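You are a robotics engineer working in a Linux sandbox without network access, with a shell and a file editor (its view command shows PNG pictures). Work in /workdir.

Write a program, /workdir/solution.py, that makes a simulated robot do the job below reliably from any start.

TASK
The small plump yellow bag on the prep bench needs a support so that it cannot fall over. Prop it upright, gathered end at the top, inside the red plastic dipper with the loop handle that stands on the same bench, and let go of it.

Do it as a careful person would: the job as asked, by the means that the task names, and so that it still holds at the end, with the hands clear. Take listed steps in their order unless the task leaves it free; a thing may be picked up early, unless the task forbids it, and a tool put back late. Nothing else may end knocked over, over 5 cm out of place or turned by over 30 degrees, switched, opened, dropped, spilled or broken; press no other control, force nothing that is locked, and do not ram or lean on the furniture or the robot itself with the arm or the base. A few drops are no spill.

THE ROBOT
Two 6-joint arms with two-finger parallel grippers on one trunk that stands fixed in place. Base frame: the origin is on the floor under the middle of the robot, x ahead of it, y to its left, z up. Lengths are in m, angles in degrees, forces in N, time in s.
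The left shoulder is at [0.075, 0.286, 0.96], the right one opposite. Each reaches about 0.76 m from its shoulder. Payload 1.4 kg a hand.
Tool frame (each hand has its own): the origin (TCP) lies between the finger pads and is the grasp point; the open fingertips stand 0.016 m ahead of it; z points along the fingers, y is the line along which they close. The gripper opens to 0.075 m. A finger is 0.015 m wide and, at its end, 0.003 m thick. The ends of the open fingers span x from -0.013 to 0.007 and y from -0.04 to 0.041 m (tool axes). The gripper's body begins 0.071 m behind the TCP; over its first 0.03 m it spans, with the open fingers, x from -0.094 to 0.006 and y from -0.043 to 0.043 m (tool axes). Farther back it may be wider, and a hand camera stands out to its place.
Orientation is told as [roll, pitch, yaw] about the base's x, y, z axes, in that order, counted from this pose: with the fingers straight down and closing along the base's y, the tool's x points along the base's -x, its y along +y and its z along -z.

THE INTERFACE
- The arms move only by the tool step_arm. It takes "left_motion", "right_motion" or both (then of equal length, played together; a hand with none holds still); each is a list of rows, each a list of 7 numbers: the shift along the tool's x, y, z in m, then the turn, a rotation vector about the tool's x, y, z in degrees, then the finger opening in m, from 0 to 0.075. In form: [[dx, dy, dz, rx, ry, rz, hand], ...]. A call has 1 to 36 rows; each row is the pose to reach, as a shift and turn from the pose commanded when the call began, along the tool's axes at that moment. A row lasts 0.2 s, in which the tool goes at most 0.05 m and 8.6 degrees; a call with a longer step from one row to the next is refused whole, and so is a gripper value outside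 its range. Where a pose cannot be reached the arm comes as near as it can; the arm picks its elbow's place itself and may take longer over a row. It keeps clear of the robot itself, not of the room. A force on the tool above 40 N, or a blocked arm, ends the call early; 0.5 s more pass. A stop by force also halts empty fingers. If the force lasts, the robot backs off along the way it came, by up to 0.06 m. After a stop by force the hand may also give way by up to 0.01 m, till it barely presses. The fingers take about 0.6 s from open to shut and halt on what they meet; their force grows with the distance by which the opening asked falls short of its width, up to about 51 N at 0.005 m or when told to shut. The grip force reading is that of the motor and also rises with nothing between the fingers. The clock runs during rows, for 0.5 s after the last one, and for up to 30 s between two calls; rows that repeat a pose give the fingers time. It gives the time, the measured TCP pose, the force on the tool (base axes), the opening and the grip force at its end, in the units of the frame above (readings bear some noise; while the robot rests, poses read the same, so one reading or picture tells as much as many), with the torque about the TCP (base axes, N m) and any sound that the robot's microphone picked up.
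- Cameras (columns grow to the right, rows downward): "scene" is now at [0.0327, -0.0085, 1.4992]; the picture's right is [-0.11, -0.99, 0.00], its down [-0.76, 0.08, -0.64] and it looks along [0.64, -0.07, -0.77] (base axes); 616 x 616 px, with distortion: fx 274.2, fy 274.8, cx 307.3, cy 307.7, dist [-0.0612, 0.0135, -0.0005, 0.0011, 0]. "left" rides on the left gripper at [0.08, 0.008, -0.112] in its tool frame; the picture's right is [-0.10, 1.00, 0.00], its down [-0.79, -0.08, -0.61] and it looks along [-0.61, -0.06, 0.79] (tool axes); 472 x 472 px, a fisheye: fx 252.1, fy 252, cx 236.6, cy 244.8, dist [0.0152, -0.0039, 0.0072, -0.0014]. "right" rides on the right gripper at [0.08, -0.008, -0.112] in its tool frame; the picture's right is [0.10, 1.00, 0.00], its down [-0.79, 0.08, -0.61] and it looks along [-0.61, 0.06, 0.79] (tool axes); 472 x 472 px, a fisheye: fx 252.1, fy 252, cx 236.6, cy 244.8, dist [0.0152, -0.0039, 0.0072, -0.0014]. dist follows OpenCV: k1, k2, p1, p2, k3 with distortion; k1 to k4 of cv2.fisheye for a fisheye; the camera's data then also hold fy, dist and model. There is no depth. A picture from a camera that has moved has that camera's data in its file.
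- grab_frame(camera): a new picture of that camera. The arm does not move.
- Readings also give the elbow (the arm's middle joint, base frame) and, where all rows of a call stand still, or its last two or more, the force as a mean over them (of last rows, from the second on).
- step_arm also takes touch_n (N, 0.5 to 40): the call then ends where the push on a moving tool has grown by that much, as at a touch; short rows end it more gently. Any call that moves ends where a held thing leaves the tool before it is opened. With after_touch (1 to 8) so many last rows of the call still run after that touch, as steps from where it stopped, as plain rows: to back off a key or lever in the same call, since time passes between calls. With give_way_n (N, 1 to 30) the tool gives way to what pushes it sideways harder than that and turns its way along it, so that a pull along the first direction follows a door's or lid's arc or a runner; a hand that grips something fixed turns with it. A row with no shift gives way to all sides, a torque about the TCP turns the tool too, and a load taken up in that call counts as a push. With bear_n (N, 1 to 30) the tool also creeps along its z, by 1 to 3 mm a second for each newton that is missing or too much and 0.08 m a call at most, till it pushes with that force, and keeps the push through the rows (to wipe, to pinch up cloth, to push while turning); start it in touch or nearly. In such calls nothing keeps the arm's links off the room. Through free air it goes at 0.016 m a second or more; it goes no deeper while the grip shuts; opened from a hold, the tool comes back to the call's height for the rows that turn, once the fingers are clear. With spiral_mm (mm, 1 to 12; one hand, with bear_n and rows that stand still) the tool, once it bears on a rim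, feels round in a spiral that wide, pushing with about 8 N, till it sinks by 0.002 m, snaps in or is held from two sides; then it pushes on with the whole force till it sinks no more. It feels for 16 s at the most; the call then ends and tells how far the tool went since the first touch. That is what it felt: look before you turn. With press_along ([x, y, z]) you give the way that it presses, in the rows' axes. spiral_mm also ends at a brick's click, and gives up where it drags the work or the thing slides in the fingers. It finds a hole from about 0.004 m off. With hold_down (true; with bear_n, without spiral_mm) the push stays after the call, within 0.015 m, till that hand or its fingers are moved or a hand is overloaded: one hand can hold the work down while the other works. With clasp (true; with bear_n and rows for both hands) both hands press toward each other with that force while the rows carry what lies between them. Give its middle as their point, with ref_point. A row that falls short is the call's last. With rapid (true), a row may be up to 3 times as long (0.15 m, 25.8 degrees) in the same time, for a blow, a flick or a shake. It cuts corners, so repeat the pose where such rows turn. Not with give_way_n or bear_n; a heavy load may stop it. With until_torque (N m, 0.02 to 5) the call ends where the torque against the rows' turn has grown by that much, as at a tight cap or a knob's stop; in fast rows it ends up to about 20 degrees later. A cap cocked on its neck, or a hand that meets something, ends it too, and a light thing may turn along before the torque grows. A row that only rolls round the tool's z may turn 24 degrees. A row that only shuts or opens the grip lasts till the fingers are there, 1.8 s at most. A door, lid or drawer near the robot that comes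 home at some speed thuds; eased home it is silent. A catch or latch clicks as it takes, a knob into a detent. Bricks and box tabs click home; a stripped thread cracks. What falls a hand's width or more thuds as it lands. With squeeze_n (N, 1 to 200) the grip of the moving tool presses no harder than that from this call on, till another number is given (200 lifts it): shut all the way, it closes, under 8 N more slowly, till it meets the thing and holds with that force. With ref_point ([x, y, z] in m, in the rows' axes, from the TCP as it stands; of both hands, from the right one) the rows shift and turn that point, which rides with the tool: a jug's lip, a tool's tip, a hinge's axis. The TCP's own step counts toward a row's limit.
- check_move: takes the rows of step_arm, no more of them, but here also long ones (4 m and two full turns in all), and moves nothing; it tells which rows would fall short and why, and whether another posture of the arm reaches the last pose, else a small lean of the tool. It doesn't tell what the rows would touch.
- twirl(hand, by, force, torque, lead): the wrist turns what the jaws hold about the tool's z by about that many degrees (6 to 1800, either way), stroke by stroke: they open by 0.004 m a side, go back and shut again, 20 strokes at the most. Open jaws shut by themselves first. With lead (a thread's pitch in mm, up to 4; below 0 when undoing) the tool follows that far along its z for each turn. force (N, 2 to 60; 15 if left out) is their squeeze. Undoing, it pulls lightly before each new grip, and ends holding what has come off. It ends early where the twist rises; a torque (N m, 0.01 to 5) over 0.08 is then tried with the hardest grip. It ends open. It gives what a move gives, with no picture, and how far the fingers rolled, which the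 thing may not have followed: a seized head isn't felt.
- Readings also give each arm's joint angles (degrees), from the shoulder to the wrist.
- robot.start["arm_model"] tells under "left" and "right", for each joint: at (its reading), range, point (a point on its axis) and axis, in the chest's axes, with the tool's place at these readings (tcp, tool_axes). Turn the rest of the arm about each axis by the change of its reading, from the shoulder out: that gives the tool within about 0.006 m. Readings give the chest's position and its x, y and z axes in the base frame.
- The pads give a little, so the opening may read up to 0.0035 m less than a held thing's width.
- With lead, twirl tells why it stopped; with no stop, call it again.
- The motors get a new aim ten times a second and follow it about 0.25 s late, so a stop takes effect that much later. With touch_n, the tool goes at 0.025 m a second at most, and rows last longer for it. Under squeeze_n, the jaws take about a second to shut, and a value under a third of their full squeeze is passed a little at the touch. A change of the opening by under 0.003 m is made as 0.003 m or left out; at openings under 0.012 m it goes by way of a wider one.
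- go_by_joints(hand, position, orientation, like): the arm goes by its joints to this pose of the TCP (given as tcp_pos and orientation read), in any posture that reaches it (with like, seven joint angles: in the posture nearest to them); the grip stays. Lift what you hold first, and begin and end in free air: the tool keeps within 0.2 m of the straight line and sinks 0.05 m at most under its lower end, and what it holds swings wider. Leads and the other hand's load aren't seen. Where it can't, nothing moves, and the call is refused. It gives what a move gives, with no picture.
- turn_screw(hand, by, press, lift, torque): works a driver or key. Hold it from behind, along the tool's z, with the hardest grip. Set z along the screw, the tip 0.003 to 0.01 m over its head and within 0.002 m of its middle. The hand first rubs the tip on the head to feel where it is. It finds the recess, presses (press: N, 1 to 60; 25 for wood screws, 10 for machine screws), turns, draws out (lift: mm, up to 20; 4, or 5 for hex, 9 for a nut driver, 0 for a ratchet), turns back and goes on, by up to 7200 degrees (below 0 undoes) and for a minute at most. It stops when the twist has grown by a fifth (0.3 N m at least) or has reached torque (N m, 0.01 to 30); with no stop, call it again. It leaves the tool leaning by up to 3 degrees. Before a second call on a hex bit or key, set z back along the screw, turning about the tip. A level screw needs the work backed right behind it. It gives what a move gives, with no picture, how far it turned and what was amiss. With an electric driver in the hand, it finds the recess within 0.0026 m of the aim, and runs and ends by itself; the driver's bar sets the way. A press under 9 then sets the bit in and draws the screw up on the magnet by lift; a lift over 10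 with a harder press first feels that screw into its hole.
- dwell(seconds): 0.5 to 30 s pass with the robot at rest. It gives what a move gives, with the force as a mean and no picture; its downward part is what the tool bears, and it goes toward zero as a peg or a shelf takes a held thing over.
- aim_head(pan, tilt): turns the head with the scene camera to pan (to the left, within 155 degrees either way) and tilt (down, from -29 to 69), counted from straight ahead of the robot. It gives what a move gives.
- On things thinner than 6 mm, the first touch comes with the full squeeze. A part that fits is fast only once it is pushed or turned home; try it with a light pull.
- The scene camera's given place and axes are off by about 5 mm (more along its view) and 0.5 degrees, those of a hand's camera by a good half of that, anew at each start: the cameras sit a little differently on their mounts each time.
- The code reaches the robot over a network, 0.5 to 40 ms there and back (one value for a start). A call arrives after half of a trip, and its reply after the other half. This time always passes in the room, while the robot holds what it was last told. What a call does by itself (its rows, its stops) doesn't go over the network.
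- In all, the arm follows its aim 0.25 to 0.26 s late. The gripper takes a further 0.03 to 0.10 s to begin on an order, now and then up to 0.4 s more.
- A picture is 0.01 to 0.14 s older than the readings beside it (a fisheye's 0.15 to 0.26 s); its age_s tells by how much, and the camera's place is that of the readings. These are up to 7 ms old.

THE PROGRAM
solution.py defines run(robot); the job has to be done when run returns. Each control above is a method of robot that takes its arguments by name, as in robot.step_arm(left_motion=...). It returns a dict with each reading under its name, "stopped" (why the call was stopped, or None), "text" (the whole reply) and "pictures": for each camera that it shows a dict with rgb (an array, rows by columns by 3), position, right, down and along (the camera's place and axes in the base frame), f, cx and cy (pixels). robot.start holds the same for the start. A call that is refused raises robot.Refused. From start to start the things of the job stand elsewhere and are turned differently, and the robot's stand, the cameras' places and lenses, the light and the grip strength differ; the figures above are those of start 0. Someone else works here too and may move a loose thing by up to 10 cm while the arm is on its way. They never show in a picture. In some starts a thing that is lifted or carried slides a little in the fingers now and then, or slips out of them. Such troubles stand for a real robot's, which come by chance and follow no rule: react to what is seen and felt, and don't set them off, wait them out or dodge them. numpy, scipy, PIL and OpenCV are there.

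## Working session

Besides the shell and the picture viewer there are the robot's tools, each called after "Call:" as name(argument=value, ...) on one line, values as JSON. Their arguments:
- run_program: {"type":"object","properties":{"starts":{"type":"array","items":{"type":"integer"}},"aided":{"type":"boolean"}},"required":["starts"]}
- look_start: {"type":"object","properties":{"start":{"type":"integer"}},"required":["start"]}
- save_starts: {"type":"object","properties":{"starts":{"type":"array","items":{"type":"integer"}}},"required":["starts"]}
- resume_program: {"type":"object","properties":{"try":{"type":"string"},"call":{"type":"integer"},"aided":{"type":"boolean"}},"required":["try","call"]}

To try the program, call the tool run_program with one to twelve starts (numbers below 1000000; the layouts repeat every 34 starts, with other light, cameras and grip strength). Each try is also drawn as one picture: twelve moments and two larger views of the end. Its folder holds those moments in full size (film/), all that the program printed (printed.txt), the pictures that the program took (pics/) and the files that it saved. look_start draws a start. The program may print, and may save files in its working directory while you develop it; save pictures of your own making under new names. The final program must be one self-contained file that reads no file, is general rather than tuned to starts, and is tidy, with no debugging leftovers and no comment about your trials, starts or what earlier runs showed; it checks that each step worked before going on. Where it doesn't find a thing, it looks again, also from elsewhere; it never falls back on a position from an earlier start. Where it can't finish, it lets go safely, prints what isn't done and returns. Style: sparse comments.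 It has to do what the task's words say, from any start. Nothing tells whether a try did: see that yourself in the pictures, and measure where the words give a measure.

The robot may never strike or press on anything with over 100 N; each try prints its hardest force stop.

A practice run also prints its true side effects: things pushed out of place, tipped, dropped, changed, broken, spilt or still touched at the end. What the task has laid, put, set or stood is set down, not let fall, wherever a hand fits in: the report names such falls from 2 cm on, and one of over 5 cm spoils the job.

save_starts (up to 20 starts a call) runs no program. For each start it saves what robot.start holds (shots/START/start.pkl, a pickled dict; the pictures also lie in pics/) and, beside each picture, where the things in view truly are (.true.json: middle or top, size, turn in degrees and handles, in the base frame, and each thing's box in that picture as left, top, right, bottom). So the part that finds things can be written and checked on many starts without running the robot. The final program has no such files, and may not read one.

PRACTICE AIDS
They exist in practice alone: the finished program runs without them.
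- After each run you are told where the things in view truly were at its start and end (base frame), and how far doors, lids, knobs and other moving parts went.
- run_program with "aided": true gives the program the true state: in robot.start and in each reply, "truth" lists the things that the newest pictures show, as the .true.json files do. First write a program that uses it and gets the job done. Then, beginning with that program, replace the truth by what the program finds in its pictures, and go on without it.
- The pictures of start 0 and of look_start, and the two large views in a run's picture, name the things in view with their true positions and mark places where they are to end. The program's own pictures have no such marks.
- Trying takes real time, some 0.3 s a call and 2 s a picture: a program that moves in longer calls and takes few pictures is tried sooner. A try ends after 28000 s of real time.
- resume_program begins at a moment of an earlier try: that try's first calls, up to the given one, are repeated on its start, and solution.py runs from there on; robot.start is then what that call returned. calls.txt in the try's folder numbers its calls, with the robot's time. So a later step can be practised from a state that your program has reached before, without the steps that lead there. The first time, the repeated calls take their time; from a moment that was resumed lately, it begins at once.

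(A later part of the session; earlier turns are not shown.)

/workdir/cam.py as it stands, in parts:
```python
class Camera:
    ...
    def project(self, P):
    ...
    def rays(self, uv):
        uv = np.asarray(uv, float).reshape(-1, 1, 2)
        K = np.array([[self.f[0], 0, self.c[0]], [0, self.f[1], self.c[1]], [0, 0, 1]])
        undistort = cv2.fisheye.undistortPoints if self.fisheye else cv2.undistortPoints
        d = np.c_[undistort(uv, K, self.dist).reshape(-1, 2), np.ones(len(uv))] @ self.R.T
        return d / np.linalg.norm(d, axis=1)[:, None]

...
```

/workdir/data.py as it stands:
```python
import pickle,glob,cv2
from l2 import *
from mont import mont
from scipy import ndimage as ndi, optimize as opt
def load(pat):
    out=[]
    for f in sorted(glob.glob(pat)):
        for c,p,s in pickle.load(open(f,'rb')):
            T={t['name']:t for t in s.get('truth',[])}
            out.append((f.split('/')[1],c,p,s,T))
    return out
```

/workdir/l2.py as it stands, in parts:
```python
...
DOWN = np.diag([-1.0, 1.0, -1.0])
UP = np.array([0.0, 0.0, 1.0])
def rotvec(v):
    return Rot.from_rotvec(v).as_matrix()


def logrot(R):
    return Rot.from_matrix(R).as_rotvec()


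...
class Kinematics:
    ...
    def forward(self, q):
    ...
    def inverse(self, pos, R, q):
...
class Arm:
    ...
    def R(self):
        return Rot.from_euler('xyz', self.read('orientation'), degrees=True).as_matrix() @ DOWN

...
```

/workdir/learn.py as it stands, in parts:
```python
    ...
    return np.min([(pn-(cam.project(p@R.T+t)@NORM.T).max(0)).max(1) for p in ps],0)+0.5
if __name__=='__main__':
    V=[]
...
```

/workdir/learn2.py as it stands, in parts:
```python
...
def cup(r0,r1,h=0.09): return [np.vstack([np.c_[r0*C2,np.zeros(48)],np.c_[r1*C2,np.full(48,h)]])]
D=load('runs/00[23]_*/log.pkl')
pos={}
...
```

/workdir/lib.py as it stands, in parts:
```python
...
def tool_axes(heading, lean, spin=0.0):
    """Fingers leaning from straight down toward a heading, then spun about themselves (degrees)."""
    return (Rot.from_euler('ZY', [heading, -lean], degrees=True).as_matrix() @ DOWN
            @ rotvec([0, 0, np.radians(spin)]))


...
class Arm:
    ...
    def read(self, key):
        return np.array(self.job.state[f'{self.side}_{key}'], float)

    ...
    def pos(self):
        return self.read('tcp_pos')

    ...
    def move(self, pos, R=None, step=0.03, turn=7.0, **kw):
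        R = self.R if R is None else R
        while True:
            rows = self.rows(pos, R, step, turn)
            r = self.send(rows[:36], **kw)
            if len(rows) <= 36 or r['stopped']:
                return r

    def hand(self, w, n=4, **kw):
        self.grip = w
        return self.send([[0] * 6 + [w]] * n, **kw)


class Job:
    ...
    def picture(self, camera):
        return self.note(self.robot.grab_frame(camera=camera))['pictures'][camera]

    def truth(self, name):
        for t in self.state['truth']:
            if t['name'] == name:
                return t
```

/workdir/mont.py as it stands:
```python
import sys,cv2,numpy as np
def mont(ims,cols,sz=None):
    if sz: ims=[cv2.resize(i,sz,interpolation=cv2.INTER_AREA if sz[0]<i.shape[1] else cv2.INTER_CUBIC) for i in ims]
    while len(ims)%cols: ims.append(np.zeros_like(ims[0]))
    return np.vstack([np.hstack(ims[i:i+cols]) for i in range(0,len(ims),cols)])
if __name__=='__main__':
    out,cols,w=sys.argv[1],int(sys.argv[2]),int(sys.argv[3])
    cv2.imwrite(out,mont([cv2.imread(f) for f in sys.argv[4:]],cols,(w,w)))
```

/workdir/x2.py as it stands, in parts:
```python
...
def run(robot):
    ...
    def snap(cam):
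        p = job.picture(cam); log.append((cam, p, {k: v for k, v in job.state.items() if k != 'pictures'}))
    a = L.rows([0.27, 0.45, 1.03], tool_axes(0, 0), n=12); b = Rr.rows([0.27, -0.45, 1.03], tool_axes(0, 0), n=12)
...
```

```bash
cd /workdir; cat > vis.py <<'E'
from scipy import ndimage
from scipy.optimize import least_squares

BENCH = 0.80
BAG_MID = 0.05


def circle(n):
    a = np.linspace(0, 2 * np.pi, n, endpoint=False)
    return np.c_[np.cos(a), np.sin(a)]


def ring(z, a, b, x=0.0, n=16):
    return np.c_[circle(n) * [a, b] + [x, 0], np.full(n, z)]


NORMALS = circle(48)
BAG = [p - BAG_MID * UP for p in (
    np.vstack([ring(0, .025, .020), ring(.014, .030, .026), ring(.04, .034, .028), ring(.07, .033, .027),
               ring(.095, .022, .021), ring(.108, .002, .011, -.015)]),
    np.vstack([ring(.102, .028, .028, .009), [[.009, 0, .117]]]),
    np.array([[.006, -.02, .121], [.006, .02, .121], [.002, 0, .125], [.01, 0, .125], [.006, 0, .112]]))]
DIPPER = [np.vstack([ring(-.09, .05, .05, n=32), ring(0, .06, .06, n=32)])]


def colour_scores(rgb):
    f = cv2.GaussianBlur(rgb.astype(np.float32), (0, 0), 0.7)
    hi, lo = f.max(2), f.min(2)
    grey = f[(hi > 50) & (hi < 240) & (hi - lo < 0.35 * hi)]
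    r, g, b = np.moveaxis(f / np.median(grey / grey.mean(1, keepdims=True), 0), 2, 0)
    yellow = (np.minimum(r, g) - b - np.abs(r - g)) / (np.maximum(r, g) + 12)
    red = (r - np.maximum(g, b) - np.abs(g - b)) / (r + 15)
    return yellow > 0.2, red > 0.33


def edge_points(mask, hidden=None, n=120):
    pts = np.vstack(cv2.findContours(mask.astype(np.uint8), cv2.RETR_EXTERNAL, cv2.CHAIN_APPROX_NONE)[0])[:, 0]
    if hidden is not None:
        pts = pts[~hidden[pts[:, 1], pts[:, 0]]]
    return pts[np.linspace(0, len(pts) - 1, min(n, len(pts))).astype(int)].astype(float)


def outside(cam, shape, pos, R, pts):
    along = pts @ NORMALS.T
    return np.min([(along - (cam.project(p @ R.T + pos) @ NORMALS.T).max(0)).max(1) for p in shape], 0) + 0.5


def fit_outline(cam, shape, pts, pos, R, shift, turn, loss='soft_l1', steps=25):
    """Pose whose silhouette runs through the points; shift and turn are the guess's expected errors."""
    scale = np.r_[np.broadcast_to(shift, 3), np.radians(np.broadcast_to(turn, 3))]

    def pose(x):
        return pos + x[:3] * scale[:3], cv2.Rodrigues(x[3:] * scale[3:])[0] @ R

    fit = least_squares(lambda x: np.r_[outside(cam, shape, *pose(x), pts) / 1.5, x], np.zeros(6),
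                        loss=loss, max_nfev=steps, ftol=1e-4)
    return (*pose(fit.x), fit.cost, np.mean(np.abs(fit.fun[:-6]) < 1.5))


def bag_mask(cam, pos):
    lab, n = ndimage.label(colour_scores(cam.rgb)[0])
    u = cam.project(pos)
    best = None
    size = np.bincount(lab.ravel())
    for i in np.argsort(-size[1:])[:4] + 1:
        m = lab == i
        c = np.array(ndimage.center_of_mass(m))[::-1]
        s = np.linalg.norm(c - u) / np.sqrt(size[i])
        if best is None or s < best[0]:
            best = s, m, c
    m = ndimage.binary_fill_holes(best[1])
    d = cam.rays([best[2]])[0]
    hidden = np.zeros_like(m); hidden[312:] = True
    return edge_points(m, hidden), cam.pos + d * np.linalg.norm(pos - cam.pos)
E
cat lib.py cam.py vis.py > l2.py
cat > t1.py <<'E'
from data import *
import time
prev=None
for run,c,p,s,T in load('runs/003_*/log.pkl'):
    if c=='scene' or s[c+'_tcp_pos'][2]<0.92: continue
    b=T['mung bean packet']; cam=Camera(p); O=np.array(b['centre']); O[2]=0.85
    t0=time.time()
    pts,g=bag_mask(cam,O)
    F=[fit_outline(cam,BAG,pts,g,rotvec(UP*a),0.03,[4,4,30]) for a in np.radians(np.arange(0,360,45))]
    F.sort(key=lambda f:f[2])
    ye=[(np.degrees(np.arctan2(f[1][1,0],f[1][0,0]))-b['yaw']+180)%360-180 for f in F]
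    alt=[(round(y),round(f[2]-F[0][2])) for y,f in zip(ye,F) if abs((y-ye[0]+90)%180-90)>25][:1]
    print(run,c,round(ye[0]),round(F[0][2]),round(F[0][3],2),alt,((F[0][0]-O)*1000).round(),round(time.time()-t0,1))
E
python3 t1.py
```

```text
003_start0 right 24 33 0.92 [(-20, 19)] [ 3.  1. -2.] 0.2
003_start0 right -3 57 0.78 [(48, 6)] [ 5. -2. -3.] 0.2
003_start0 left -137 55 0.85 [(1, 2)] [  4.   6. -10.] 0.2
003_start0 left -100 47 0.88 [(6, 8)] [ 1. 12. -7.] 0.1
003_start1 right 174 80 0.74 [(-47, 9)] [ 0.  4. 17.] 0.1
003_start1 right -14 58 0.77 [(-158, 5)] [-1. -3.  8.] 0.1
003_start1 left -5 26 0.97 [(-145, 63)] [4. 4. 8.] 0.2
003_start1 left 5 33 0.92 [(51, 43)] [1. 5. 1.] 0.2
003_start10 right -180 38 0.88 [] [ 3.  7. -2.] 0.2
003_start10 right -136 55 0.81 [(1, 1)] [-2.  6. -2.] 0.1
003_start10 left 30 55 0.82 [(1, 1)] [ 7. -9. 15.] 0.1
003_start10 left 3 34 0.9 [(73, 8)] [-6. -4. 17.] 0.1
003_start11 right 26 103 0.72 [] [-2.  2. 13.] 0.1
003_start11 right 13 40 0.89 [(-65, 17)] [3. 0. 4.] 0.2
003_start11 left 174 66 0.78 [(145, 3)] [-8.  3. -5.] 0.2
003_start11 left -6 57 0.79 [] [ -3.   2. -11.] 0.1
003_start12 right 17 95 0.72 [] [ 5.  5. 16.] 0.1
003_start12 right 9 35 0.9 [(-82, 14)] [ 1. -1. 13.] 0.1
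003_start12 left 80 70 0.81 [(-17, 8)] [  1. -21.  13.] 0.1
003_start12 left -19 53 0.85 [] [ -5. -11.  13.] 0.1
003_start14 right -3 38 0.88 [(147, 3)] [  0.   8. -16.] 0.1
003_start14 right -162 61 0.8 [] [ -4.   3. -15.] 0.1
003_start14 left 20 54 0.83 [(-7, 3)] [  3. -19.  34.] 0.1
003_start17 right -9 30 0.94 [(30, 5)] [ 2.  5. 13.] 0.1
003_start17 right 5 45 0.86 [(91, 18)] [ 2. -2.  8.] 0.1
003_start17 left 8 37 0.92 [(-97, 38)] [-2. -6. 10.] 0.2
003_start17 left 12 56 0.82 [(-48, 17)] [ 3. -7.  3.] 0.1
003_start2 right 3 57 0.79 [(-114, 0)] [ 3.  2. 14.] 0.2
003_start2 right 17 39 0.92 [(-43, 5)] [ 2. -5. 12.] 0.1
003_start2 left 180 34 0.91 [] [  5.   8. -10.] 0.2
003_start5 right -5 38 0.89 [(63, 27)] [ -3. -15. -29.] 0.1
003_start5 right 4 82 0.71 [(126, 3)] [  3.  -0. -25.] 0.2
003_start5 left -87 60 0.84 [(6, 3)] [ 3. -3. 10.] 0.2
003_start5 left 15 103 0.73 [(-41, 19)] [-3. -3.  6.] 0.2
003_start7 right 17 36 0.88 [(-52, 17)] [ 5.  2. -0.] 0.1
003_start7 right 35 46 0.84 [(-6, 3)] [ 7. -2. -7.] 0.1
003_start7 left -9 46 0.84 [] [ -2. -10.   4.] 0.1
003_start7 left -3 57 0.8 [(-126, 0)] [-3. -7.  3.] 0.1
```

```bash
cd /workdir; cat > dbg.py <<'E'

import pickle
class Spy:
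    def __init__(self, robot):
        self._r = robot; self.calls = []
    def __getattr__(self, k):
        v = getattr(self._r, k)
        if k in ('start', 'Refused') or not callable(v): return v
        def f(**kw):
            r = v(**kw); self.calls.append((k, kw, dict(r))); return r
        return f
    def save(self):
        pickle.dump([('start', {}, dict(self._r.start))] + self.calls, open('calls.pkl', 'wb'))
E
cat > x3.py <<'E'

def run(robot):
    robot = Spy(robot)
    try: go(robot)
    finally: robot.save()

def go(robot):
    job = Job(robot)
    L, A = job.arms['left'], job.arms['right']
    L.move([0.27, 0.45, 1.03], tool_axes(0, 0))
    job.picture('scene')
    b = job.truth('mung bean packet'); c = np.array(b['centre']); c[2] = 0.85
    d = c[:2] - [0.06, -0.3]; h0 = np.degrees(np.arctan2(d[1], d[0]))
    for dh, heights in ((0, (0.06, 0.075, 0.085, 0.095, 0.105)), (40, (0.075,)), (-40, (0.075,))):
        h = h0 + dh; R = tool_axes(h, 55); u = R[:, 2]
        A.move(c + 0.04 * UP - 0.11 * u, R)
        for z in heights:
            for back in (0.07, 0.07, 0.04, 0.04, 0.02, 0, 0, 0):
                cam = Camera(job.picture('right'))
                b = job.truth('mung bean packet')
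                pts, g = bag_mask(cam, c)
                c, Q, cost, q = fit_outline(cam, BAG, pts, g, rotvec(UP * np.radians(b['yaw'])), 0.03, [4, 4, 3])
                goal = c + UP * (z - BAG_MID)
                A.move(goal - back * u, R, step=0.015)
            A.hand(0.0, n=10, squeeze_n=8)
            job.picture('right'); b2 = job.truth('mung bean packet')
            print(dh, z, 'rel', round((h - b['yaw'] + 90) % 180 - 90), 'err', (R.T @ (A.pos - goal) * 1000).round(), 'tcp z', A.pos[2], 'open', A.read('opening'), A.read('grasp_force'), b['centre'], b2['centre'], b2['yaw'], b2['tilt'])
            A.hand(0.075, n=5)
            A.move(A.pos - 0.07 * u + 0.01 * UP, R)
        A.move(A.pos + 0.07 * UP)
    r = robot.check_move(right_motion=[[0, 0, 0.5, 0, 0, 0, 0.075]]); print(r['text'][:500])
    A.move([0.40, -0.03, 1.03], tool_axes(0, 40))
    L.move([0.36, 0.07, 1.06], tool_axes(-90, 50))
    job.picture('left')
    A.hand(0.0, n=8)
    job.picture('left'); job.picture('right')
E
cat lib.py cam.py vis.py dbg.py x3.py > solution.py
```

```text
(no output)
```

Call:
run_program(starts=[12,0], aided=true)

```text
start 12: the program ran to its end; ended at 127 s after 155 calls; force stops 0; side effects: none; picture: runs/004_start12/film.png
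truly, at the start (base frame, m): mung bean packet middle [0.536, -0.18, 0.857], turned 177.0 degrees; water dipper middle [0.564, 0.092, 0.845], turned 13.0 degrees
truly, at the end (base frame, m): mung bean packet middle [0.54, -0.171, 0.857], turned 145.0 degrees; dipper top [0.541, 0.087, 0.804], turned 13.0 degrees; water dipper middle [0.564, 0.092, 0.845], turned 13.0 degrees; spoon drawer middle [0.653, 0.02, 0.689], slid to 0.0 (shut 0.0, open 0.315)
truly, parts that move: spoon drawer slides from 0 (shut) to 315 (open) mm: 0 at the start, 0 to 0 on the way, 0 at the end; utensil drawer slides from 0 (shut) to 315 (open) mm: 0 at the start, 0 to 0 on the way, 0 at the end
0 0.06 rel 17 err [3. 1. 2.] tcp z 0.8664 open 0.0542 7.3 [0.536, -0.18, 0.857] [0.536, -0.182, 0.858] 178.0 2
0 0.075 rel 16 err [ 6. -1.  2.] tcp z 0.8759 open 0.0525 7.8 [0.536, -0.18, 0.857] [0.536, -0.183, 0.859] 179.0 3
0 0.085 rel 13 err [1. 0. 2.] tcp z 0.8922 open 0.0528 6.7 [0.534, -0.179, 0.857] [0.535, -0.181, 0.858] -178.0 2
0 0.095 rel 13 err [-5. -1.  2.] tcp z 0.9065 open 0.0478 7.3 [0.534, -0.179, 0.857] [0.535, -0.183, 0.859] -177.0 5
0 0.105 rel 11 err [-3.  1.  1.] tcp z 0.9157 open 0.0423 8.3 [0.533, -0.178, 0.857] [0.533, -0.181, 0.858] -177.0 1
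40 0.075 rel -86 err [ 5. -0. -1.] tcp z 0.8626 open 0.0702 6.1 [0.542, -0.17, 0.858] [0.542, -0.17, 0.858] 140.0 0
-40 0.075 rel 9 err [0. 0. 2.] tcp z 0.8792 open 0.0525 7.3 [0.54, -0.171, 0.857] [0.539, -0.172, 0.858] 145.0 1
right hand would fall short: row 1 (row 1: the arm is stretched; short by 0.155 m and 0.0 degrees; no clear posture reaches the last pose from here)

start 0: the program ran to its end; ended at 123 s after 155 calls; force stops 0; side effects: none; picture: runs/004_start0/film.png
truly, at the start (base frame, m): mung bean packet middle [0.534, -0.179, 0.857], turned -66.0 degrees; water dipper middle [0.532, 0.145, 0.845], turned 138.0 degrees
truly, at the end (base frame, m): mung bean packet middle [0.53, -0.186, 0.857], turned -88.0 degrees; water dipper middle [0.532, 0.145, 0.845], turned 138.0 degrees; spoon drawer middle [0.653, 0.02, 0.689], slid to 0.0 (shut 0.0, open 0.315)
truly, parts that move: spoon drawer slides from 0 (shut) to 315 (open) mm: 0 at the start, 0 to 0 on the way, 0 at the end; utensil drawer slides from 0 (shut) to 315 (open) mm: 0 at the start, 0 to 0 on the way, 0 at the end
0 0.06 rel 80 err [7. 1. 3.] tcp z 0.8502 open 0.0653 10.8 [0.534, -0.179, 0.857] [0.534, -0.179, 0.858] -66.0 0
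0 0.075 rel 80 err [-2.  0.  2.] tcp z 0.8716 open 0.0627 5.2 [0.534, -0.179, 0.857] [0.533, -0.179, 0.858] -67.0 2
0 0.085 rel -87 err [1. 0. 3.] tcp z 0.8795 open 0.0611 10.2 [0.529, -0.182, 0.857] [0.529, -0.181, 0.858] -79.0 1
0 0.095 rel -87 err [-4.  0.  2.] tcp z 0.8948 open 0.0569 10.5 [0.529, -0.182, 0.857] [0.529, -0.18, 0.858] -81.0 3
0 0.105 rel -85 err [-2. -1.  3.] tcp z 0.9021 open 0.0559 10.4 [0.528, -0.183, 0.857] [0.528, -0.181, 0.858] -81.0 2
40 0.075 rel -45 err [-0.  1.  1.] tcp z 0.873 open 0.0554 9.9 [0.528, -0.183, 0.857] [0.53, -0.184, 0.858] -88.0 1
-40 0.075 rel 62 err [-1.  2.  1.] tcp z 0.8712 open 0.0627 11.3 [0.53, -0.185, 0.857] [0.532, -0.183, 0.858] -88.0 3
right hand would fall short: row 1 (row 1: the arm is stretched; short by 0.138 m and 0.0 degrees; no clear posture reaches the last pose from here)
```

```bash
cd /workdir; cat > calls.py <<'E'
from data import *
def calls(run): return pickle.load(open(f'runs/{run}/calls.pkl','rb'))
def pics(C,cam): return [(i,r['pictures'][cam],r) for i,(k,kw,r) in enumerate(C) if cam in r.get('pictures',{})]
def label(p,t,flip=True):
    im=p['rgb'][::-1,::-1,::-1].copy() if flip else p['rgb'][:,:,::-1].copy()
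    cv2.putText(im,str(t),(10,30),0,0.8,(0,255,255),2); return im
E
python3 - <<'E'
from calls import *
C=calls('004_start12')
P=pics(C,'right')
ims=[label(p,i) for i,p,r in P[46:55]]+[label(p,i) for i,p,r in P[18:19]]
cv2.imwrite('v/m1.png',mont(ims,5,(380,380)))
for i,p,r in P[46:55]: print(i,r['right_tcp_pos'],[ (t['centre'],t['yaw'],t['tilt']) for t in r['truth'] if t['name'][0]=='m'])
ims=[]
for i,p,r in pics(C,'left')[-2:]:
    cam=Camera(p); R=Rot.from_euler('xyz', r['right_orientation'], degrees=True).as_matrix() @ DOWN; t=np.array(r['right_tcp_pos'])
    g=np.mgrid[-0.2:0.06:0.0004,-0.13:0.13:0.0004]
    y=r['right_opening']/2+0.003
    uv=cam.project(t+g[0][...,None]*R[:,2]+g[1][...,None]*R[:,0]+y*R[:,1]).astype(np.float32)
    im=cv2.remap(cam.rgb[:,:,::-1].copy(),uv[...,0],uv[...,1],cv2.INTER_CUBIC); im=cv2.convertScaleAbs(im,alpha=1.6)
    for k in range(0,650,50): im[k,::3]=(0,255,0); im[::3,(k+25)%650]=(0,255,0)
    cv2.circle(im,(325,500),4,(0,0,255),-1)
    ims.append(im)
cv2.imwrite('v/m2.png',np.hstack(ims))
E
```

```text
Traceback (most recent call last):
  File "<stdin>", line 6, in <module>
KeyError: 'right_tcp_pos'
```

View /workdir/v/m1.png

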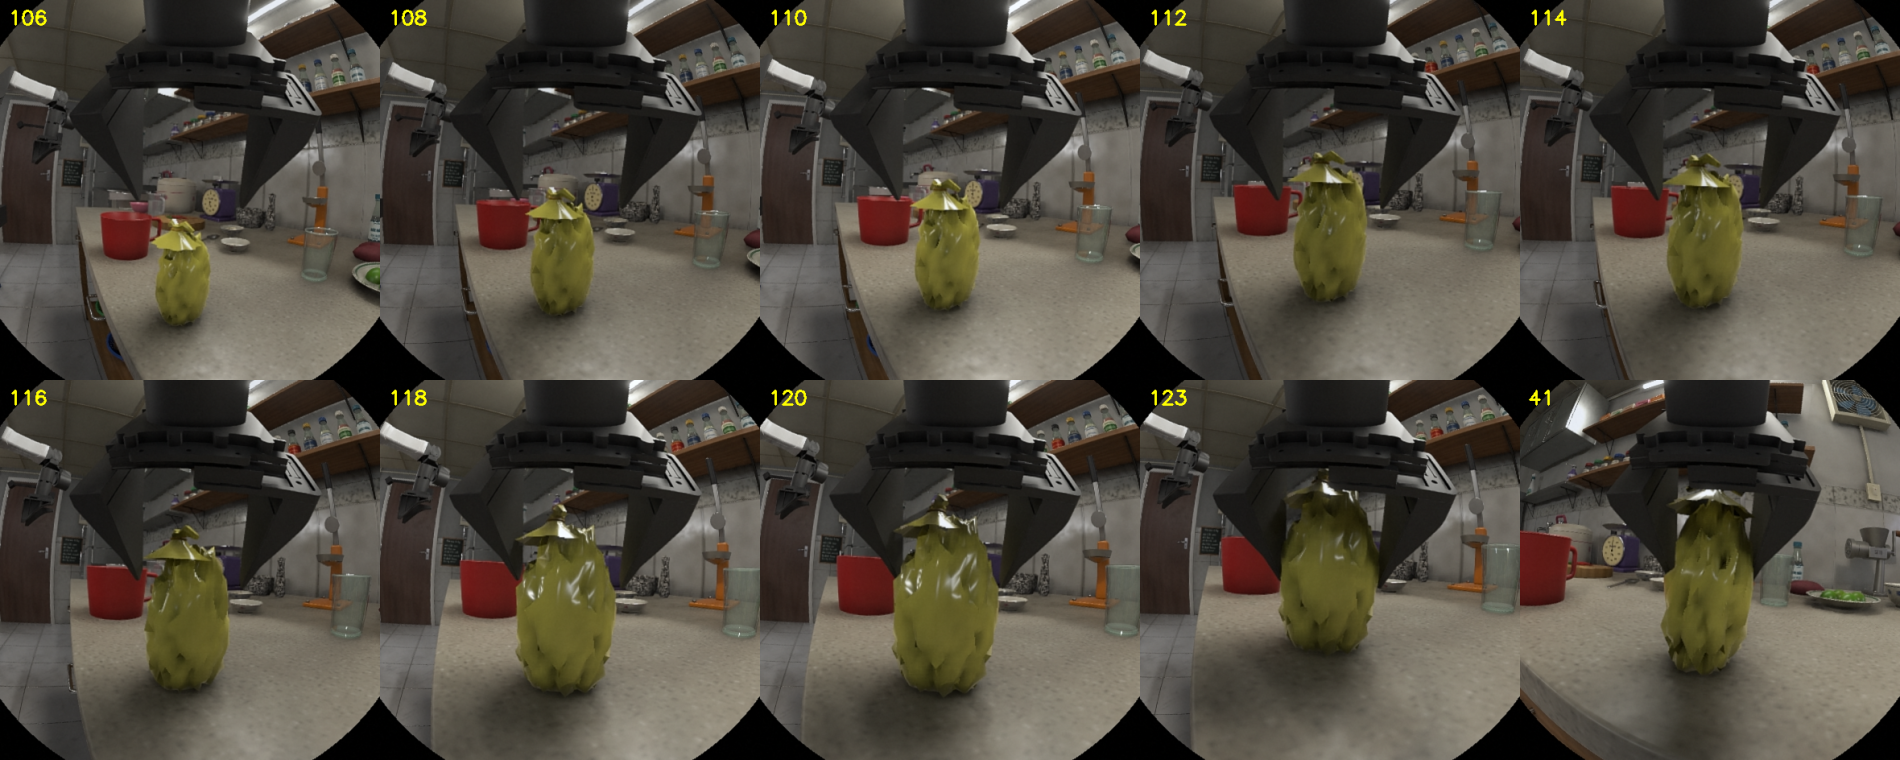

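View /workdir/v/m2.png

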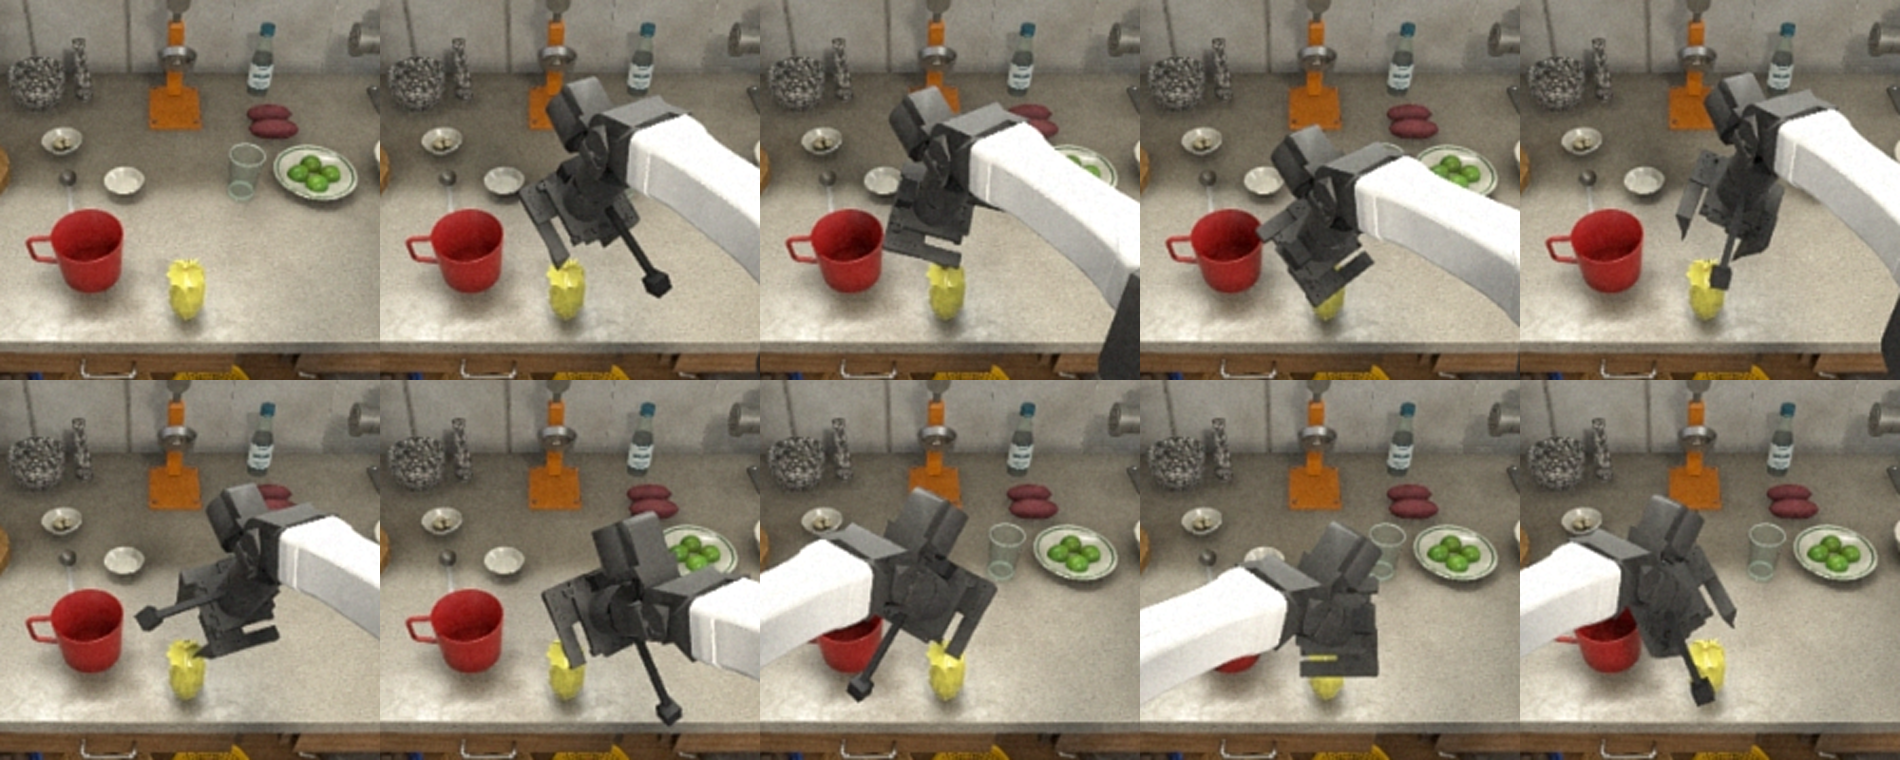

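```bash
cd /workdir; cat > calls.py <<'E'
from data import *
def calls(run):
    C=pickle.load(open(f'runs/{run}/calls.pkl','rb')); st={}; out=[]
    for k,kw,r in C:
        st={**st,**r,'pictures':r.get('pictures',{})}; out.append((k,kw,st))
    return out
def pics(C,cam): return [(i,r['pictures'][cam],r) for i,(k,kw,r) in enumerate(C) if cam in r.get('pictures',{})]
def label(p,t,flip=True):
    im=p['rgb'][::-1,::-1,::-1].copy() if flip else p['rgb'][:,:,::-1].copy()
    cv2.putText(im,str(t),(10,30),0,0.8,(0,255,255),2); return im
def tool(r,s): return np.array(r[s+'_tcp_pos']),Rot.from_euler('xyz', r[s+'_orientation'], degrees=True).as_matrix() @ DOWN
E
python3 - <<'E'
from calls import *
C=calls('004_start12')
P=pics(C,'right')
for i,p,r in P[46:55]:
    b=[t for t in r['truth'] if t['name'][0]=='m'][0]; t,R=tool(r,'right'); cam=Camera(p)
    pts,g=bag_mask(cam,np.array(b['centre']))
    c,Q,cost,q=fit_outline(cam, BAG, pts, g, rotvec(UP * np.radians(b['yaw'])), 0.03, [4, 4, 3])
    print(i,t,b['centre'],b['yaw'],b['tilt'],(R.T@(c+Q[:,2]*0.025-t)*1000).round(),round(q,2),np.degrees(logrot(Q@rotvec(-UP * np.radians(b['yaw'])))).round())
ims=[]
for i,p,r in pics(C,'left')[-2:]:
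    cam=Camera(p); t,R=tool(r,'right')
    g=np.mgrid[-0.2:0.06:0.0004,-0.13:0.13:0.0004]
    y=r['right_opening']/2+0.003
    uv=cam.project(t+g[0][...,None]*R[:,2]+g[1][...,None]*R[:,0]+y*R[:,1]).astype(np.float32)
    im=cv2.remap(cam.rgb[:,:,::-1].copy(),uv[...,0],uv[...,1],cv2.INTER_CUBIC); im=cv2.convertScaleAbs(im,alpha=1.6)
    for k in range(0,650,50): im[k,::3]=(0,255,0); im[::3,(k+25)%650]=(0,255,0)
    cv2.circle(im,(325,500),4,(0,0,255),-1)
    ims.append(im)
cv2.imwrite('v/m2.png',np.hstack(ims))
E
```

```text
106 [ 0.4877 -0.251   0.9697] [0.533, -0.179, 0.857] -177.0 0 [ 20.   4. 114.] 0.88 [ 3. -6.  9.]
108 [ 0.5034 -0.2289  0.9339] [0.533, -0.179, 0.857] -177.0 0 [ 8.  4. 74.] 0.89 [ 4. -6. 10.]
110 [ 0.5009 -0.224   0.9259] [0.533, -0.179, 0.857] -177.0 0 [ 2. -0. 68.] 0.89 [ 4. -5.  8.]
112 [ 0.5119 -0.2052  0.9046] [0.533, -0.179, 0.857] -177.0 0 [-4. -2. 39.] 0.88 [ 5. -6.  9.]
114 [ 0.5172 -0.2026  0.9073] [0.533, -0.179, 0.858] -178.0 0 [ 2.  2. 37.] 0.87 [ 4. -5.  9.]
116 [ 0.5266 -0.1891  0.8984] [0.539, -0.175, 0.857] 166.0 0 [ 3. -1. 29.] 0.78 [ 0. -3.  5.]
118 [ 0.5447 -0.1668  0.8913] [0.543, -0.168, 0.858] 142.0 3 [10.  1.  5.] 0.67 [ 6. -7.  4.]
120 [ 0.5471 -0.1641  0.8738] [0.542, -0.17, 0.858] 140.0 0 [12.  1. -3.] 0.63 [ 5. -5.  2.]
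123 [ 0.5409 -0.1719  0.8626] [0.542, -0.17, 0.858] 140.0 0 [-19.   1. -10.] 0.6 [ 1. -2. -4.]
```

View /workdir/v/m2.png

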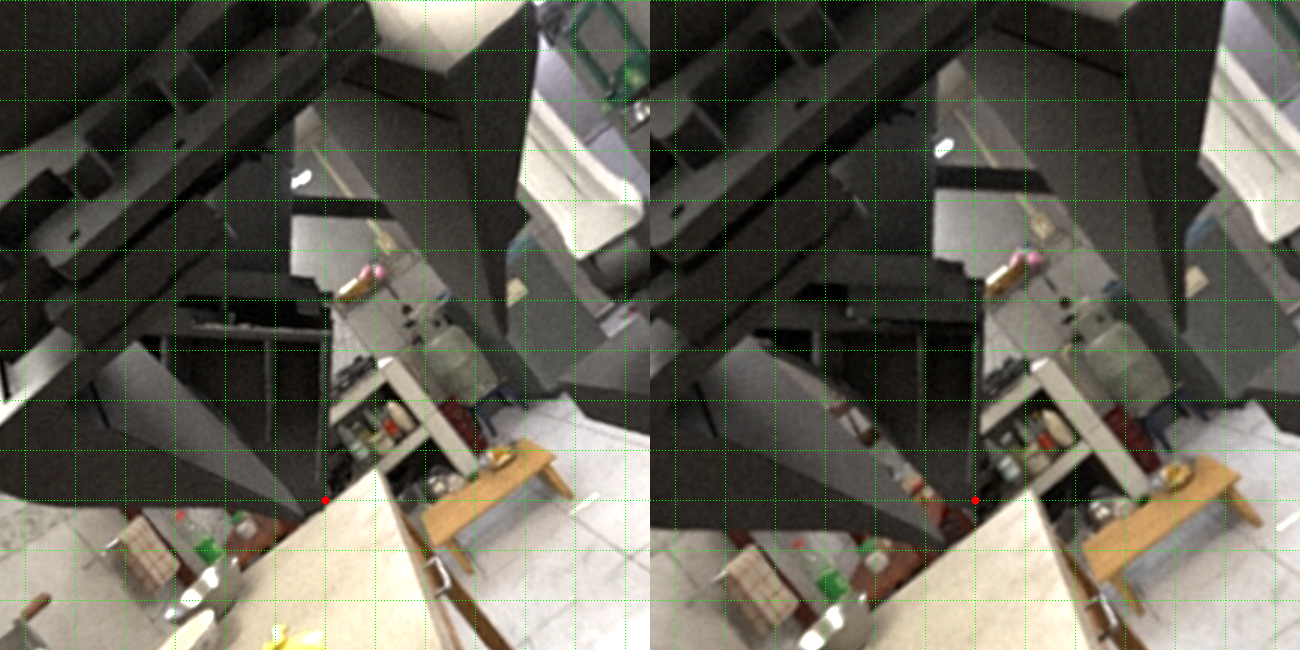

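```bash
cd /workdir; cat > t2.py <<'E'
from calls import *
D=load('runs/003_*/log.pkl')
ims=[]
for side in ('right','left'):
  for run in ['003_start0','003_start7','003_start12']:
    P=[(p,s) for r,c,p,s,T in D if r==run and c==side]
    s0=pickle.load(open(f'shots/{run[9:]}/start.pkl','rb'))
    im=np.max([p['rgb'] for p,s in P]+[s0['pictures'][side]['rgb']],0)[:,:,::-1]
    p,s=P[0]; cam=Camera(p); t,R=tool(s,side)
    im=cv2.resize(im,None,fx=3,fy=3,interpolation=cv2.INTER_CUBIC)
    for sg in (-1,1):
        for line,col in (([[-0.06,.0375,-0.04],[-0.008,.0375,.016],[0.006,.0375,.016],[0.006,.0375,-.07]],(0,255,0)),([[0.006,.0405,.016],[0.006,.043,-.07]],(0,0,255))):
            L=np.array(line)*[1,sg,1]; L=np.vstack([np.linspace(a,b,10) for a,b in zip(L,L[1:])])
            cv2.polylines(im,[((cam.project(t+L@R.T)+1/3)*3*16).astype(np.int32)],False,col,1,cv2.LINE_AA,4)
    ims.append(im[570:1020,390:1020])
cv2.imwrite('v/m1.png',mont(ims,3))
E
python3 t2.py
```

```text
(no output)
```

View /workdir/v/m1.png

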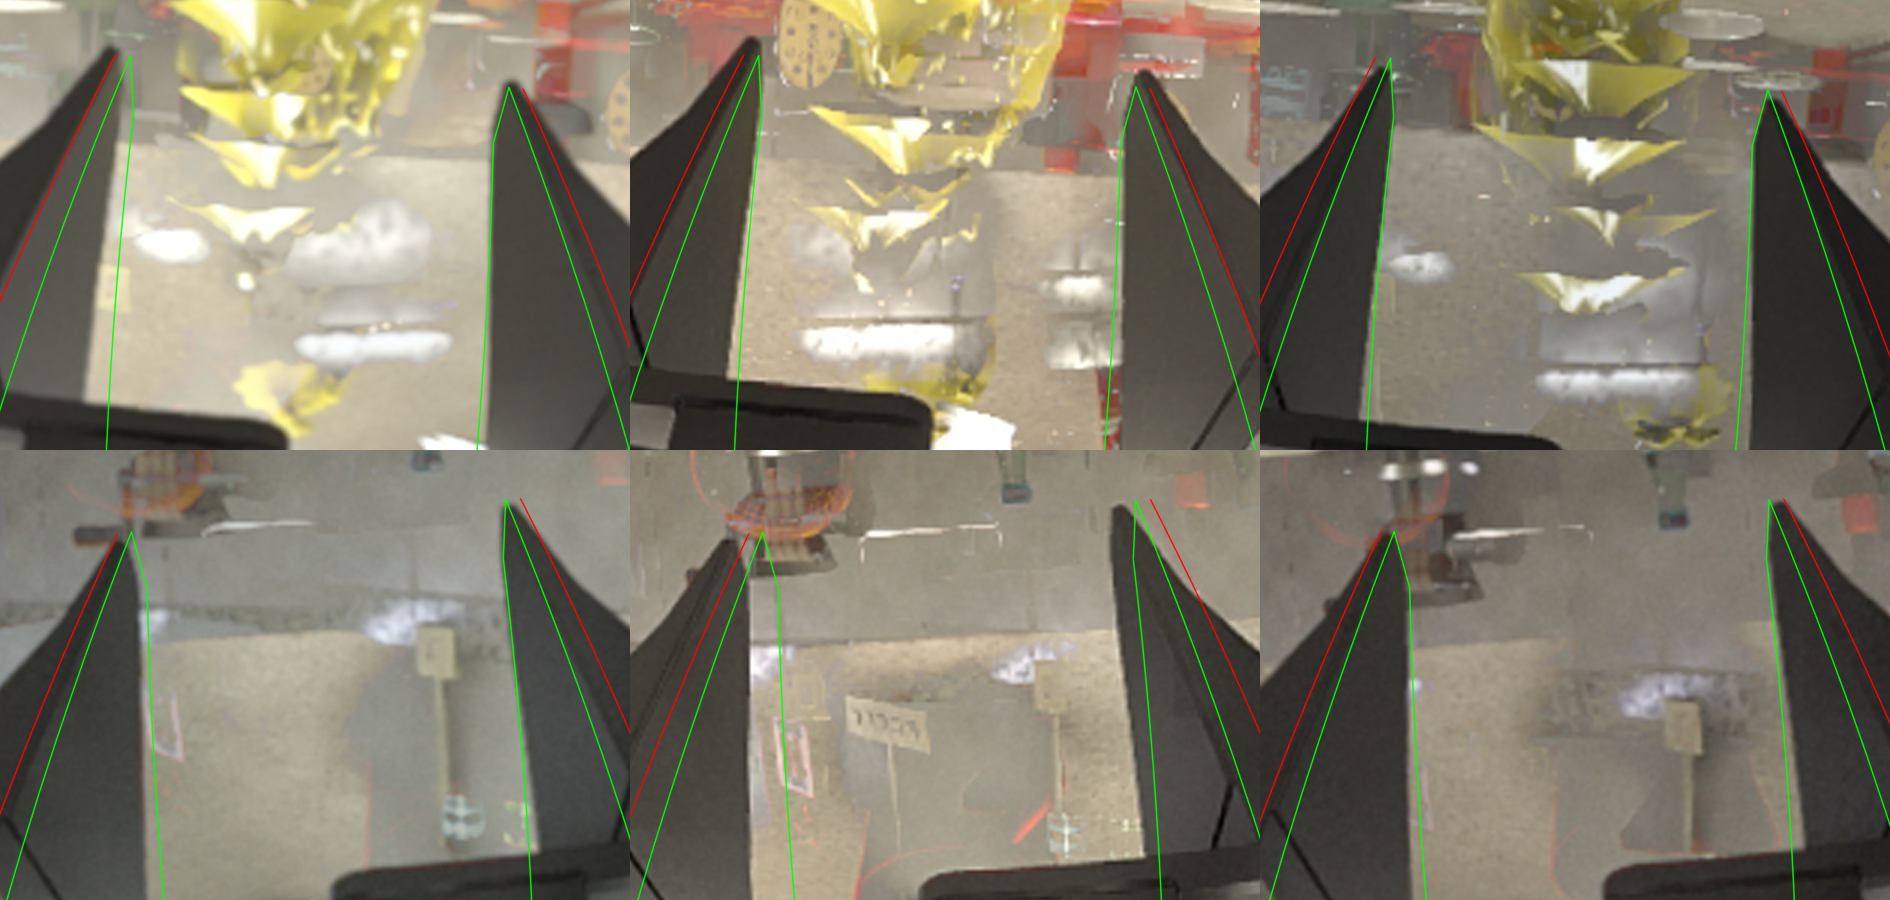

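```bash
cd /workdir; cat > t3.py <<'E'
from calls import *
import sys
for run in sys.argv[1:]:
    C=calls(run); st=C[0][2]; side='right'
    k=Kinematics(st['arm_model'][side],st); p,R=tool(st,side)
    qm=lambda r: np.radians(r[side+'_joint angles'])[k.live]
    qc=k.inverse(p,R,qm(st)); prev=qm(st); rec=[]; fk=[]
    for n,kw,r in C[1:]:
        if n!='step_arm' or side+'_motion' not in kw: continue
        row=np.array(kw[side+'_motion'][-1]); p=p+R@row[:3]; R=R@rotvec(np.radians(row[3:6]))
        qc=k.inverse(p,R,qm(r)); pm,Rm=tool(r,side); q2=k.inverse(pm,Rm,qm(r))
        fk.append(np.r_[(k.forward(qm(r))[0]-pm)*1000])
        if qc is None: continue
        rec.append(np.degrees(np.r_[qm(r)-prev,qc-qm(r)])); prev=qm(r)
    rec=np.array(rec); print(run,'fk err',np.abs(fk).max(0).round(1))
    for j in range(6):
        d,l=rec[:,j],rec[:,6+j]
        print(j,*[f'{nm}: {l[m].mean():.2f}+-{l[m].std():.2f} ({m.sum()})' for nm,m in (('big+',d>3),('sm+',(d>0.25)&(d<=3)),('0',abs(d)<=.25),('sm-',(d<-.25)&(d>=-3)),('big-',d<-3)) if m.any()])
E
python3 t3.py 004_start12 004_start0
```

```text
004_start12 fk err [0.6 0.9 0.8]
0 big+: 0.22+-0.12 (5) sm+: 0.17+-0.18 (15) 0: -0.11+-0.16 (49) sm-: -0.22+-0.13 (12) big-: -0.25+-0.07 (4)
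1 big+: 0.72+-0.26 (23) sm+: 0.68+-0.13 (13) 0: 0.03+-0.54 (30) sm-: -0.57+-0.45 (7) big-: -0.45+-0.52 (12)
2 big+: 0.28+-0.41 (8) sm+: 0.37+-0.36 (13) 0: -0.14+-0.41 (26) sm-: -0.66+-0.27 (25) big-: -0.43+-0.44 (13)
3 big+: 0.40+-0.34 (13) sm+: 0.34+-0.24 (10) 0: -0.13+-0.31 (20) sm-: -0.23+-0.46 (32) big-: -0.26+-0.30 (10)
4 big+: 0.50+-0.18 (2) sm+: 0.49+-0.59 (13) 0: -0.05+-0.32 (54) sm-: -0.33+-0.24 (13) big-: -0.40+-0.18 (3)
5 big+: 0.26+-0.07 (3) sm+: 0.05+-0.33 (8) 0: -0.04+-0.19 (58) sm-: -0.20+-0.19 (11) big-: -0.21+-0.12 (5)
004_start0 fk err [0.5 1.  0.8]
0 big+: 0.22+-0.09 (5) sm+: 0.15+-0.05 (12) 0: 0.03+-0.12 (54) sm-: -0.22+-0.10 (9) big-: -0.21+-0.06 (5)
1 big+: 0.55+-0.08 (23) sm+: 0.51+-0.14 (15) 0: 0.18+-0.36 (31) sm-: -0.63+-0.11 (2) big-: -0.49+-0.44 (14)
2 big+: 0.31+-0.43 (10) sm+: 0.18+-0.31 (10) 0: -0.07+-0.31 (31) sm-: -0.56+-0.23 (19) big-: -0.58+-0.19 (15)
3 big+: 0.52+-0.31 (13) sm+: 0.41+-0.20 (4) 0: -0.04+-0.41 (25) sm-: -0.38+-0.25 (33) big-: -0.24+-0.38 (10)
4 big+: 0.76+-0.19 (2) sm+: 0.20+-0.25 (16) 0: 0.03+-0.29 (47) sm-: -0.30+-0.28 (18) big-: -0.36+-0.06 (2)
5 big+: 0.51+-0.04 (3) sm+: 0.12+-0.22 (16) 0: 0.00+-0.21 (49) sm-: -0.22+-0.18 (13) big-: -0.32+-0.23 (4)
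```

```bash
cd /workdir; cat > learn3.py <<'E'
from calls import *
from scipy.sparse import lil_matrix
def blob(cam,O):
    y=colour_scores(cam.rgb)[0]
    y=cv2.morphologyEx(y.astype(np.uint8),cv2.MORPH_OPEN,np.ones((2,2),np.uint8),anchor=(0,0))>0 if 0 else y
    lab,n=ndi.label(cv2.dilate(y.astype(np.uint8),np.ones((5,5),np.uint8))); lab=lab*y
    u=cam.project(O).round().astype(int)
    c=np.bincount(lab[max(0,u[1]-30):u[1]+30,max(0,u[0]-30):u[0]+30].ravel()); c[0]=0
    m=lab==c.argmax()
    m=cv2.morphologyEx(m.astype(np.uint8),cv2.MORPH_CLOSE,cv2.getStructuringElement(cv2.MORPH_ELLIPSE,(9,9)))>0
    hidden=np.zeros_like(m); hidden[312:]=True
    return m,edge_points(m,hidden,100)
V=[]
D=load('runs/00[23]_*/log.pkl')
for run in ('004_start0','004_start12'):
    D+=[(run,'right',p,r,{t['name']:t for t in r['truth']}) for i,p,r in pics(calls(run),'right')[1:-1:5]]
for run,c,p,s,T in D:
    if c=='scene': continue
    b=T['mung bean packet']
    if b['tilt']: continue
    cam=Camera(p); O=np.array(b['centre']); O[2]=0.85
    m,pts=blob(cam,O)
    g=cam.pos+cam.rays([np.array(ndi.center_of_mass(m))[::-1]])[0]*np.linalg.norm(O-cam.pos)
    V.append(dict(run=run,c=c,cam=cam,O=O,g=g,yaw=np.radians(b['yaw']),pts=pts,z=s[c+'_tcp_pos'][2]))
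ZS=[0,0.014,0.04,0.07,0.09]
def parts(m):
    body=np.vstack([ring(z,m[4*i],m[4*i+1],m[4*i+2])+[0,m[4*i+3],0] for i,z in enumerate(ZS)]+[ring(m[20],m[21],m[22],m[23])])
    hat=np.vstack([ring(m[24],m[25],m[25],m[26])+[0,m[27],0],ring(m[28],.004,.004,m[26])+[0,m[27],0]])
    knot=np.array([[m[26],m[27]+s*m[29],m[30]] for s in (-1,1)]+[[m[26]+s*m[32],m[27]+u*m[33],m[31]] for s in (-1,1) for u in (-1,1)]+[[m[26],m[27],m[28]-0.004]])
    return [p-BAG_MID*UP for p in (body,hat,knot)]
if __name__=='__main__':
    m0=np.array([.025,.02,0,0, .03,.026,0,0, .034,.028,0,0, .033,.027,0,0, .025,.022,0,0, .106,.008,.01,-.012, .102,.028,.009,0,.116,.017,.121,.126,.004,.008])
    n=len(m0); sig=np.full(n,0.004); sig[[8,10,11]]=0.0001; sig[[29,32,33]]=0.0005
    def vres(v,ps,x):
        return np.r_[outside(v['cam'],ps,v['O']+x[:3],rotvec(x[3:])@rotvec(UP*v['yaw']),v['pts'])/1.5,x[:3]/[.005,.005,.012],x[3:]/0.06]
    X=[]
    for v in V:
        X.append(opt.least_squares(lambda x:vres(v,parts(m0),x),np.r_[v['g']-v['O'],0,0,0],x_scale=[.01]*3+[.05]*3,loss='soft_l1').x)
    S=lil_matrix((106*len(V)+n,n+6*len(V)))
    for i in range(len(V)): S[106*i:106*i+106,:n]=1; S[106*i:106*i+106,n+6*i:n+6*i+6]=1
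    S[106*len(V):,:n]=1
    def res(X):
        ps=parts(X[:n]); return np.r_[np.concatenate([vres(v,ps,X[n+6*i:n+6*i+6]) for i,v in enumerate(V)]),(X[:n]-m0)/sig*3]
    r=opt.least_squares(res,np.r_[m0,np.concatenate(X)],jac_sparsity=S,loss='cauchy',x_scale=np.r_[[.01]*n,np.tile([.01]*3+[.05]*3,len(V))],max_nfev=80)
    m=r.x[:n]; print((m[:20].reshape(5,4)*1000).round(1),(m[20:]*1000).round(1),np.median(np.abs(r.fun))*1.5); np.save('v/m.npy',m)
    X=r.x[n:].reshape(-1,6); print(X.mean(0).round(4),X.std(0).round(4))
E
python3 learn3.py
cat > t4.py <<'E'
from learn3 import *
ps=parts(np.load('v/m.npy'))
Y=np.radians(np.arange(0,360,15))
for loss in ('cauchy',):
  for v in V:
    if v['run'][:3]!='003': continue
    p0=fit_outline(v['cam'],ps,v['pts'],v['g'],np.eye(3),0.03,[4,4,1])[0]
    v['cost']=np.array([fit_outline(v['cam'],ps,v['pts'],p0,rotvec(UP*(v['yaw']+a)),0.03,[4,4,0.1],loss=loss)[2] for a in Y])
  def err(c): return int((np.degrees(Y[np.argmin(c)])+180)%360-180)
  for run in sorted({v['run'] for v in V if v['run'][:3]=='003'}):
    W=[v for v in V if v['run']==run]; r=[v for v in W if v['c']=='right']
    print(run,[err(v['cost']) for v in W],'0+1',err(r[0]['cost']+r[1]['cost']),'2+4',err(r[2]['cost']+r[4]['cost']),'234',err(r[2]['cost']+r[3]['cost']+r[4]['cost']),'014',err(r[0]['cost']+r[1]['cost']+r[4]['cost']),[round(v['cost'].min()) for v in W])
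E
python3 t4.py
```

```text
[[25.6 19.7 -0.5 -0.4]
 [30.1 25.7  0.4 -0. ]
 [34.2 27.9  0.2  0. ]
 [33.3 26.   0.   0.7]
 [25.6 22.4 -0.2  1. ]] [108.5   6.1  10.  -10.1 101.7  27.9   8.7  -1.3 116.9  20.5 120.4 124.8
   4.5   9.5] 0.961841231366364
[ 0.0007 -0.0001  0.0028 -0.0002 -0.0065  0.0388] [0.0037 0.0054 0.0114 0.0575 0.0832 0.1137]
003_start0 [30, 0, 0, 15, 0, 0, 0] 0+1 0 2+4 0 234 0 014 0 [22, 30, 31, 31, 30, 20, 25]
003_start1 [-180, 0, -15, 165, 0, -15, 0] 0+1 0 2+4 0 234 0 014 0 [36, 22, 30, 34, 22, 16, 21]
003_start10 [-165, 0, 0, -150, 0, 0, 15] 0+1 15 2+4 0 234 0 014 0 [22, 24, 26, 24, 22, 17, 22]
003_start11 [30, 0, 0, 0, -15, 0, 15] 0+1 15 2+4 0 234 0 014 0 [39, 28, 27, 20, 29, 21, 31]
003_start12 [0, 15, 0, 0, -180, 0, 15] 0+1 15 2+4 0 234 0 014 15 [21, 20, 24, 36, 30, 16, 30]
003_start14 [0, -15, 0, 0, 0, 15] 0+1 0 2+4 0 234 0 014 0 [21, 26, 26, 26, 23, 15]
003_start17 [0, 0, 15, 15, 15, 15, 15] 0+1 0 2+4 15 234 15 014 15 [18, 28, 26, 29, 19, 16, 28]
003_start2 [-105, 15, 15, 15, 0, -165] 0+1 15 2+4 0 234 0 014 15 [31, 25, 25, 27, 32, 18]
003_start5 [0, 0, 0, 45, 15, -90, 15] 0+1 0 2+4 0 234 0 014 0 [19, 23, 35, 28, 22, 26, 27]
003_start7 [15, 0, 0, 0, 15, -15, 0] 0+1 15 2+4 0 234 0 014 15 [22, 20, 23, 30, 27, 24, 24]
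```

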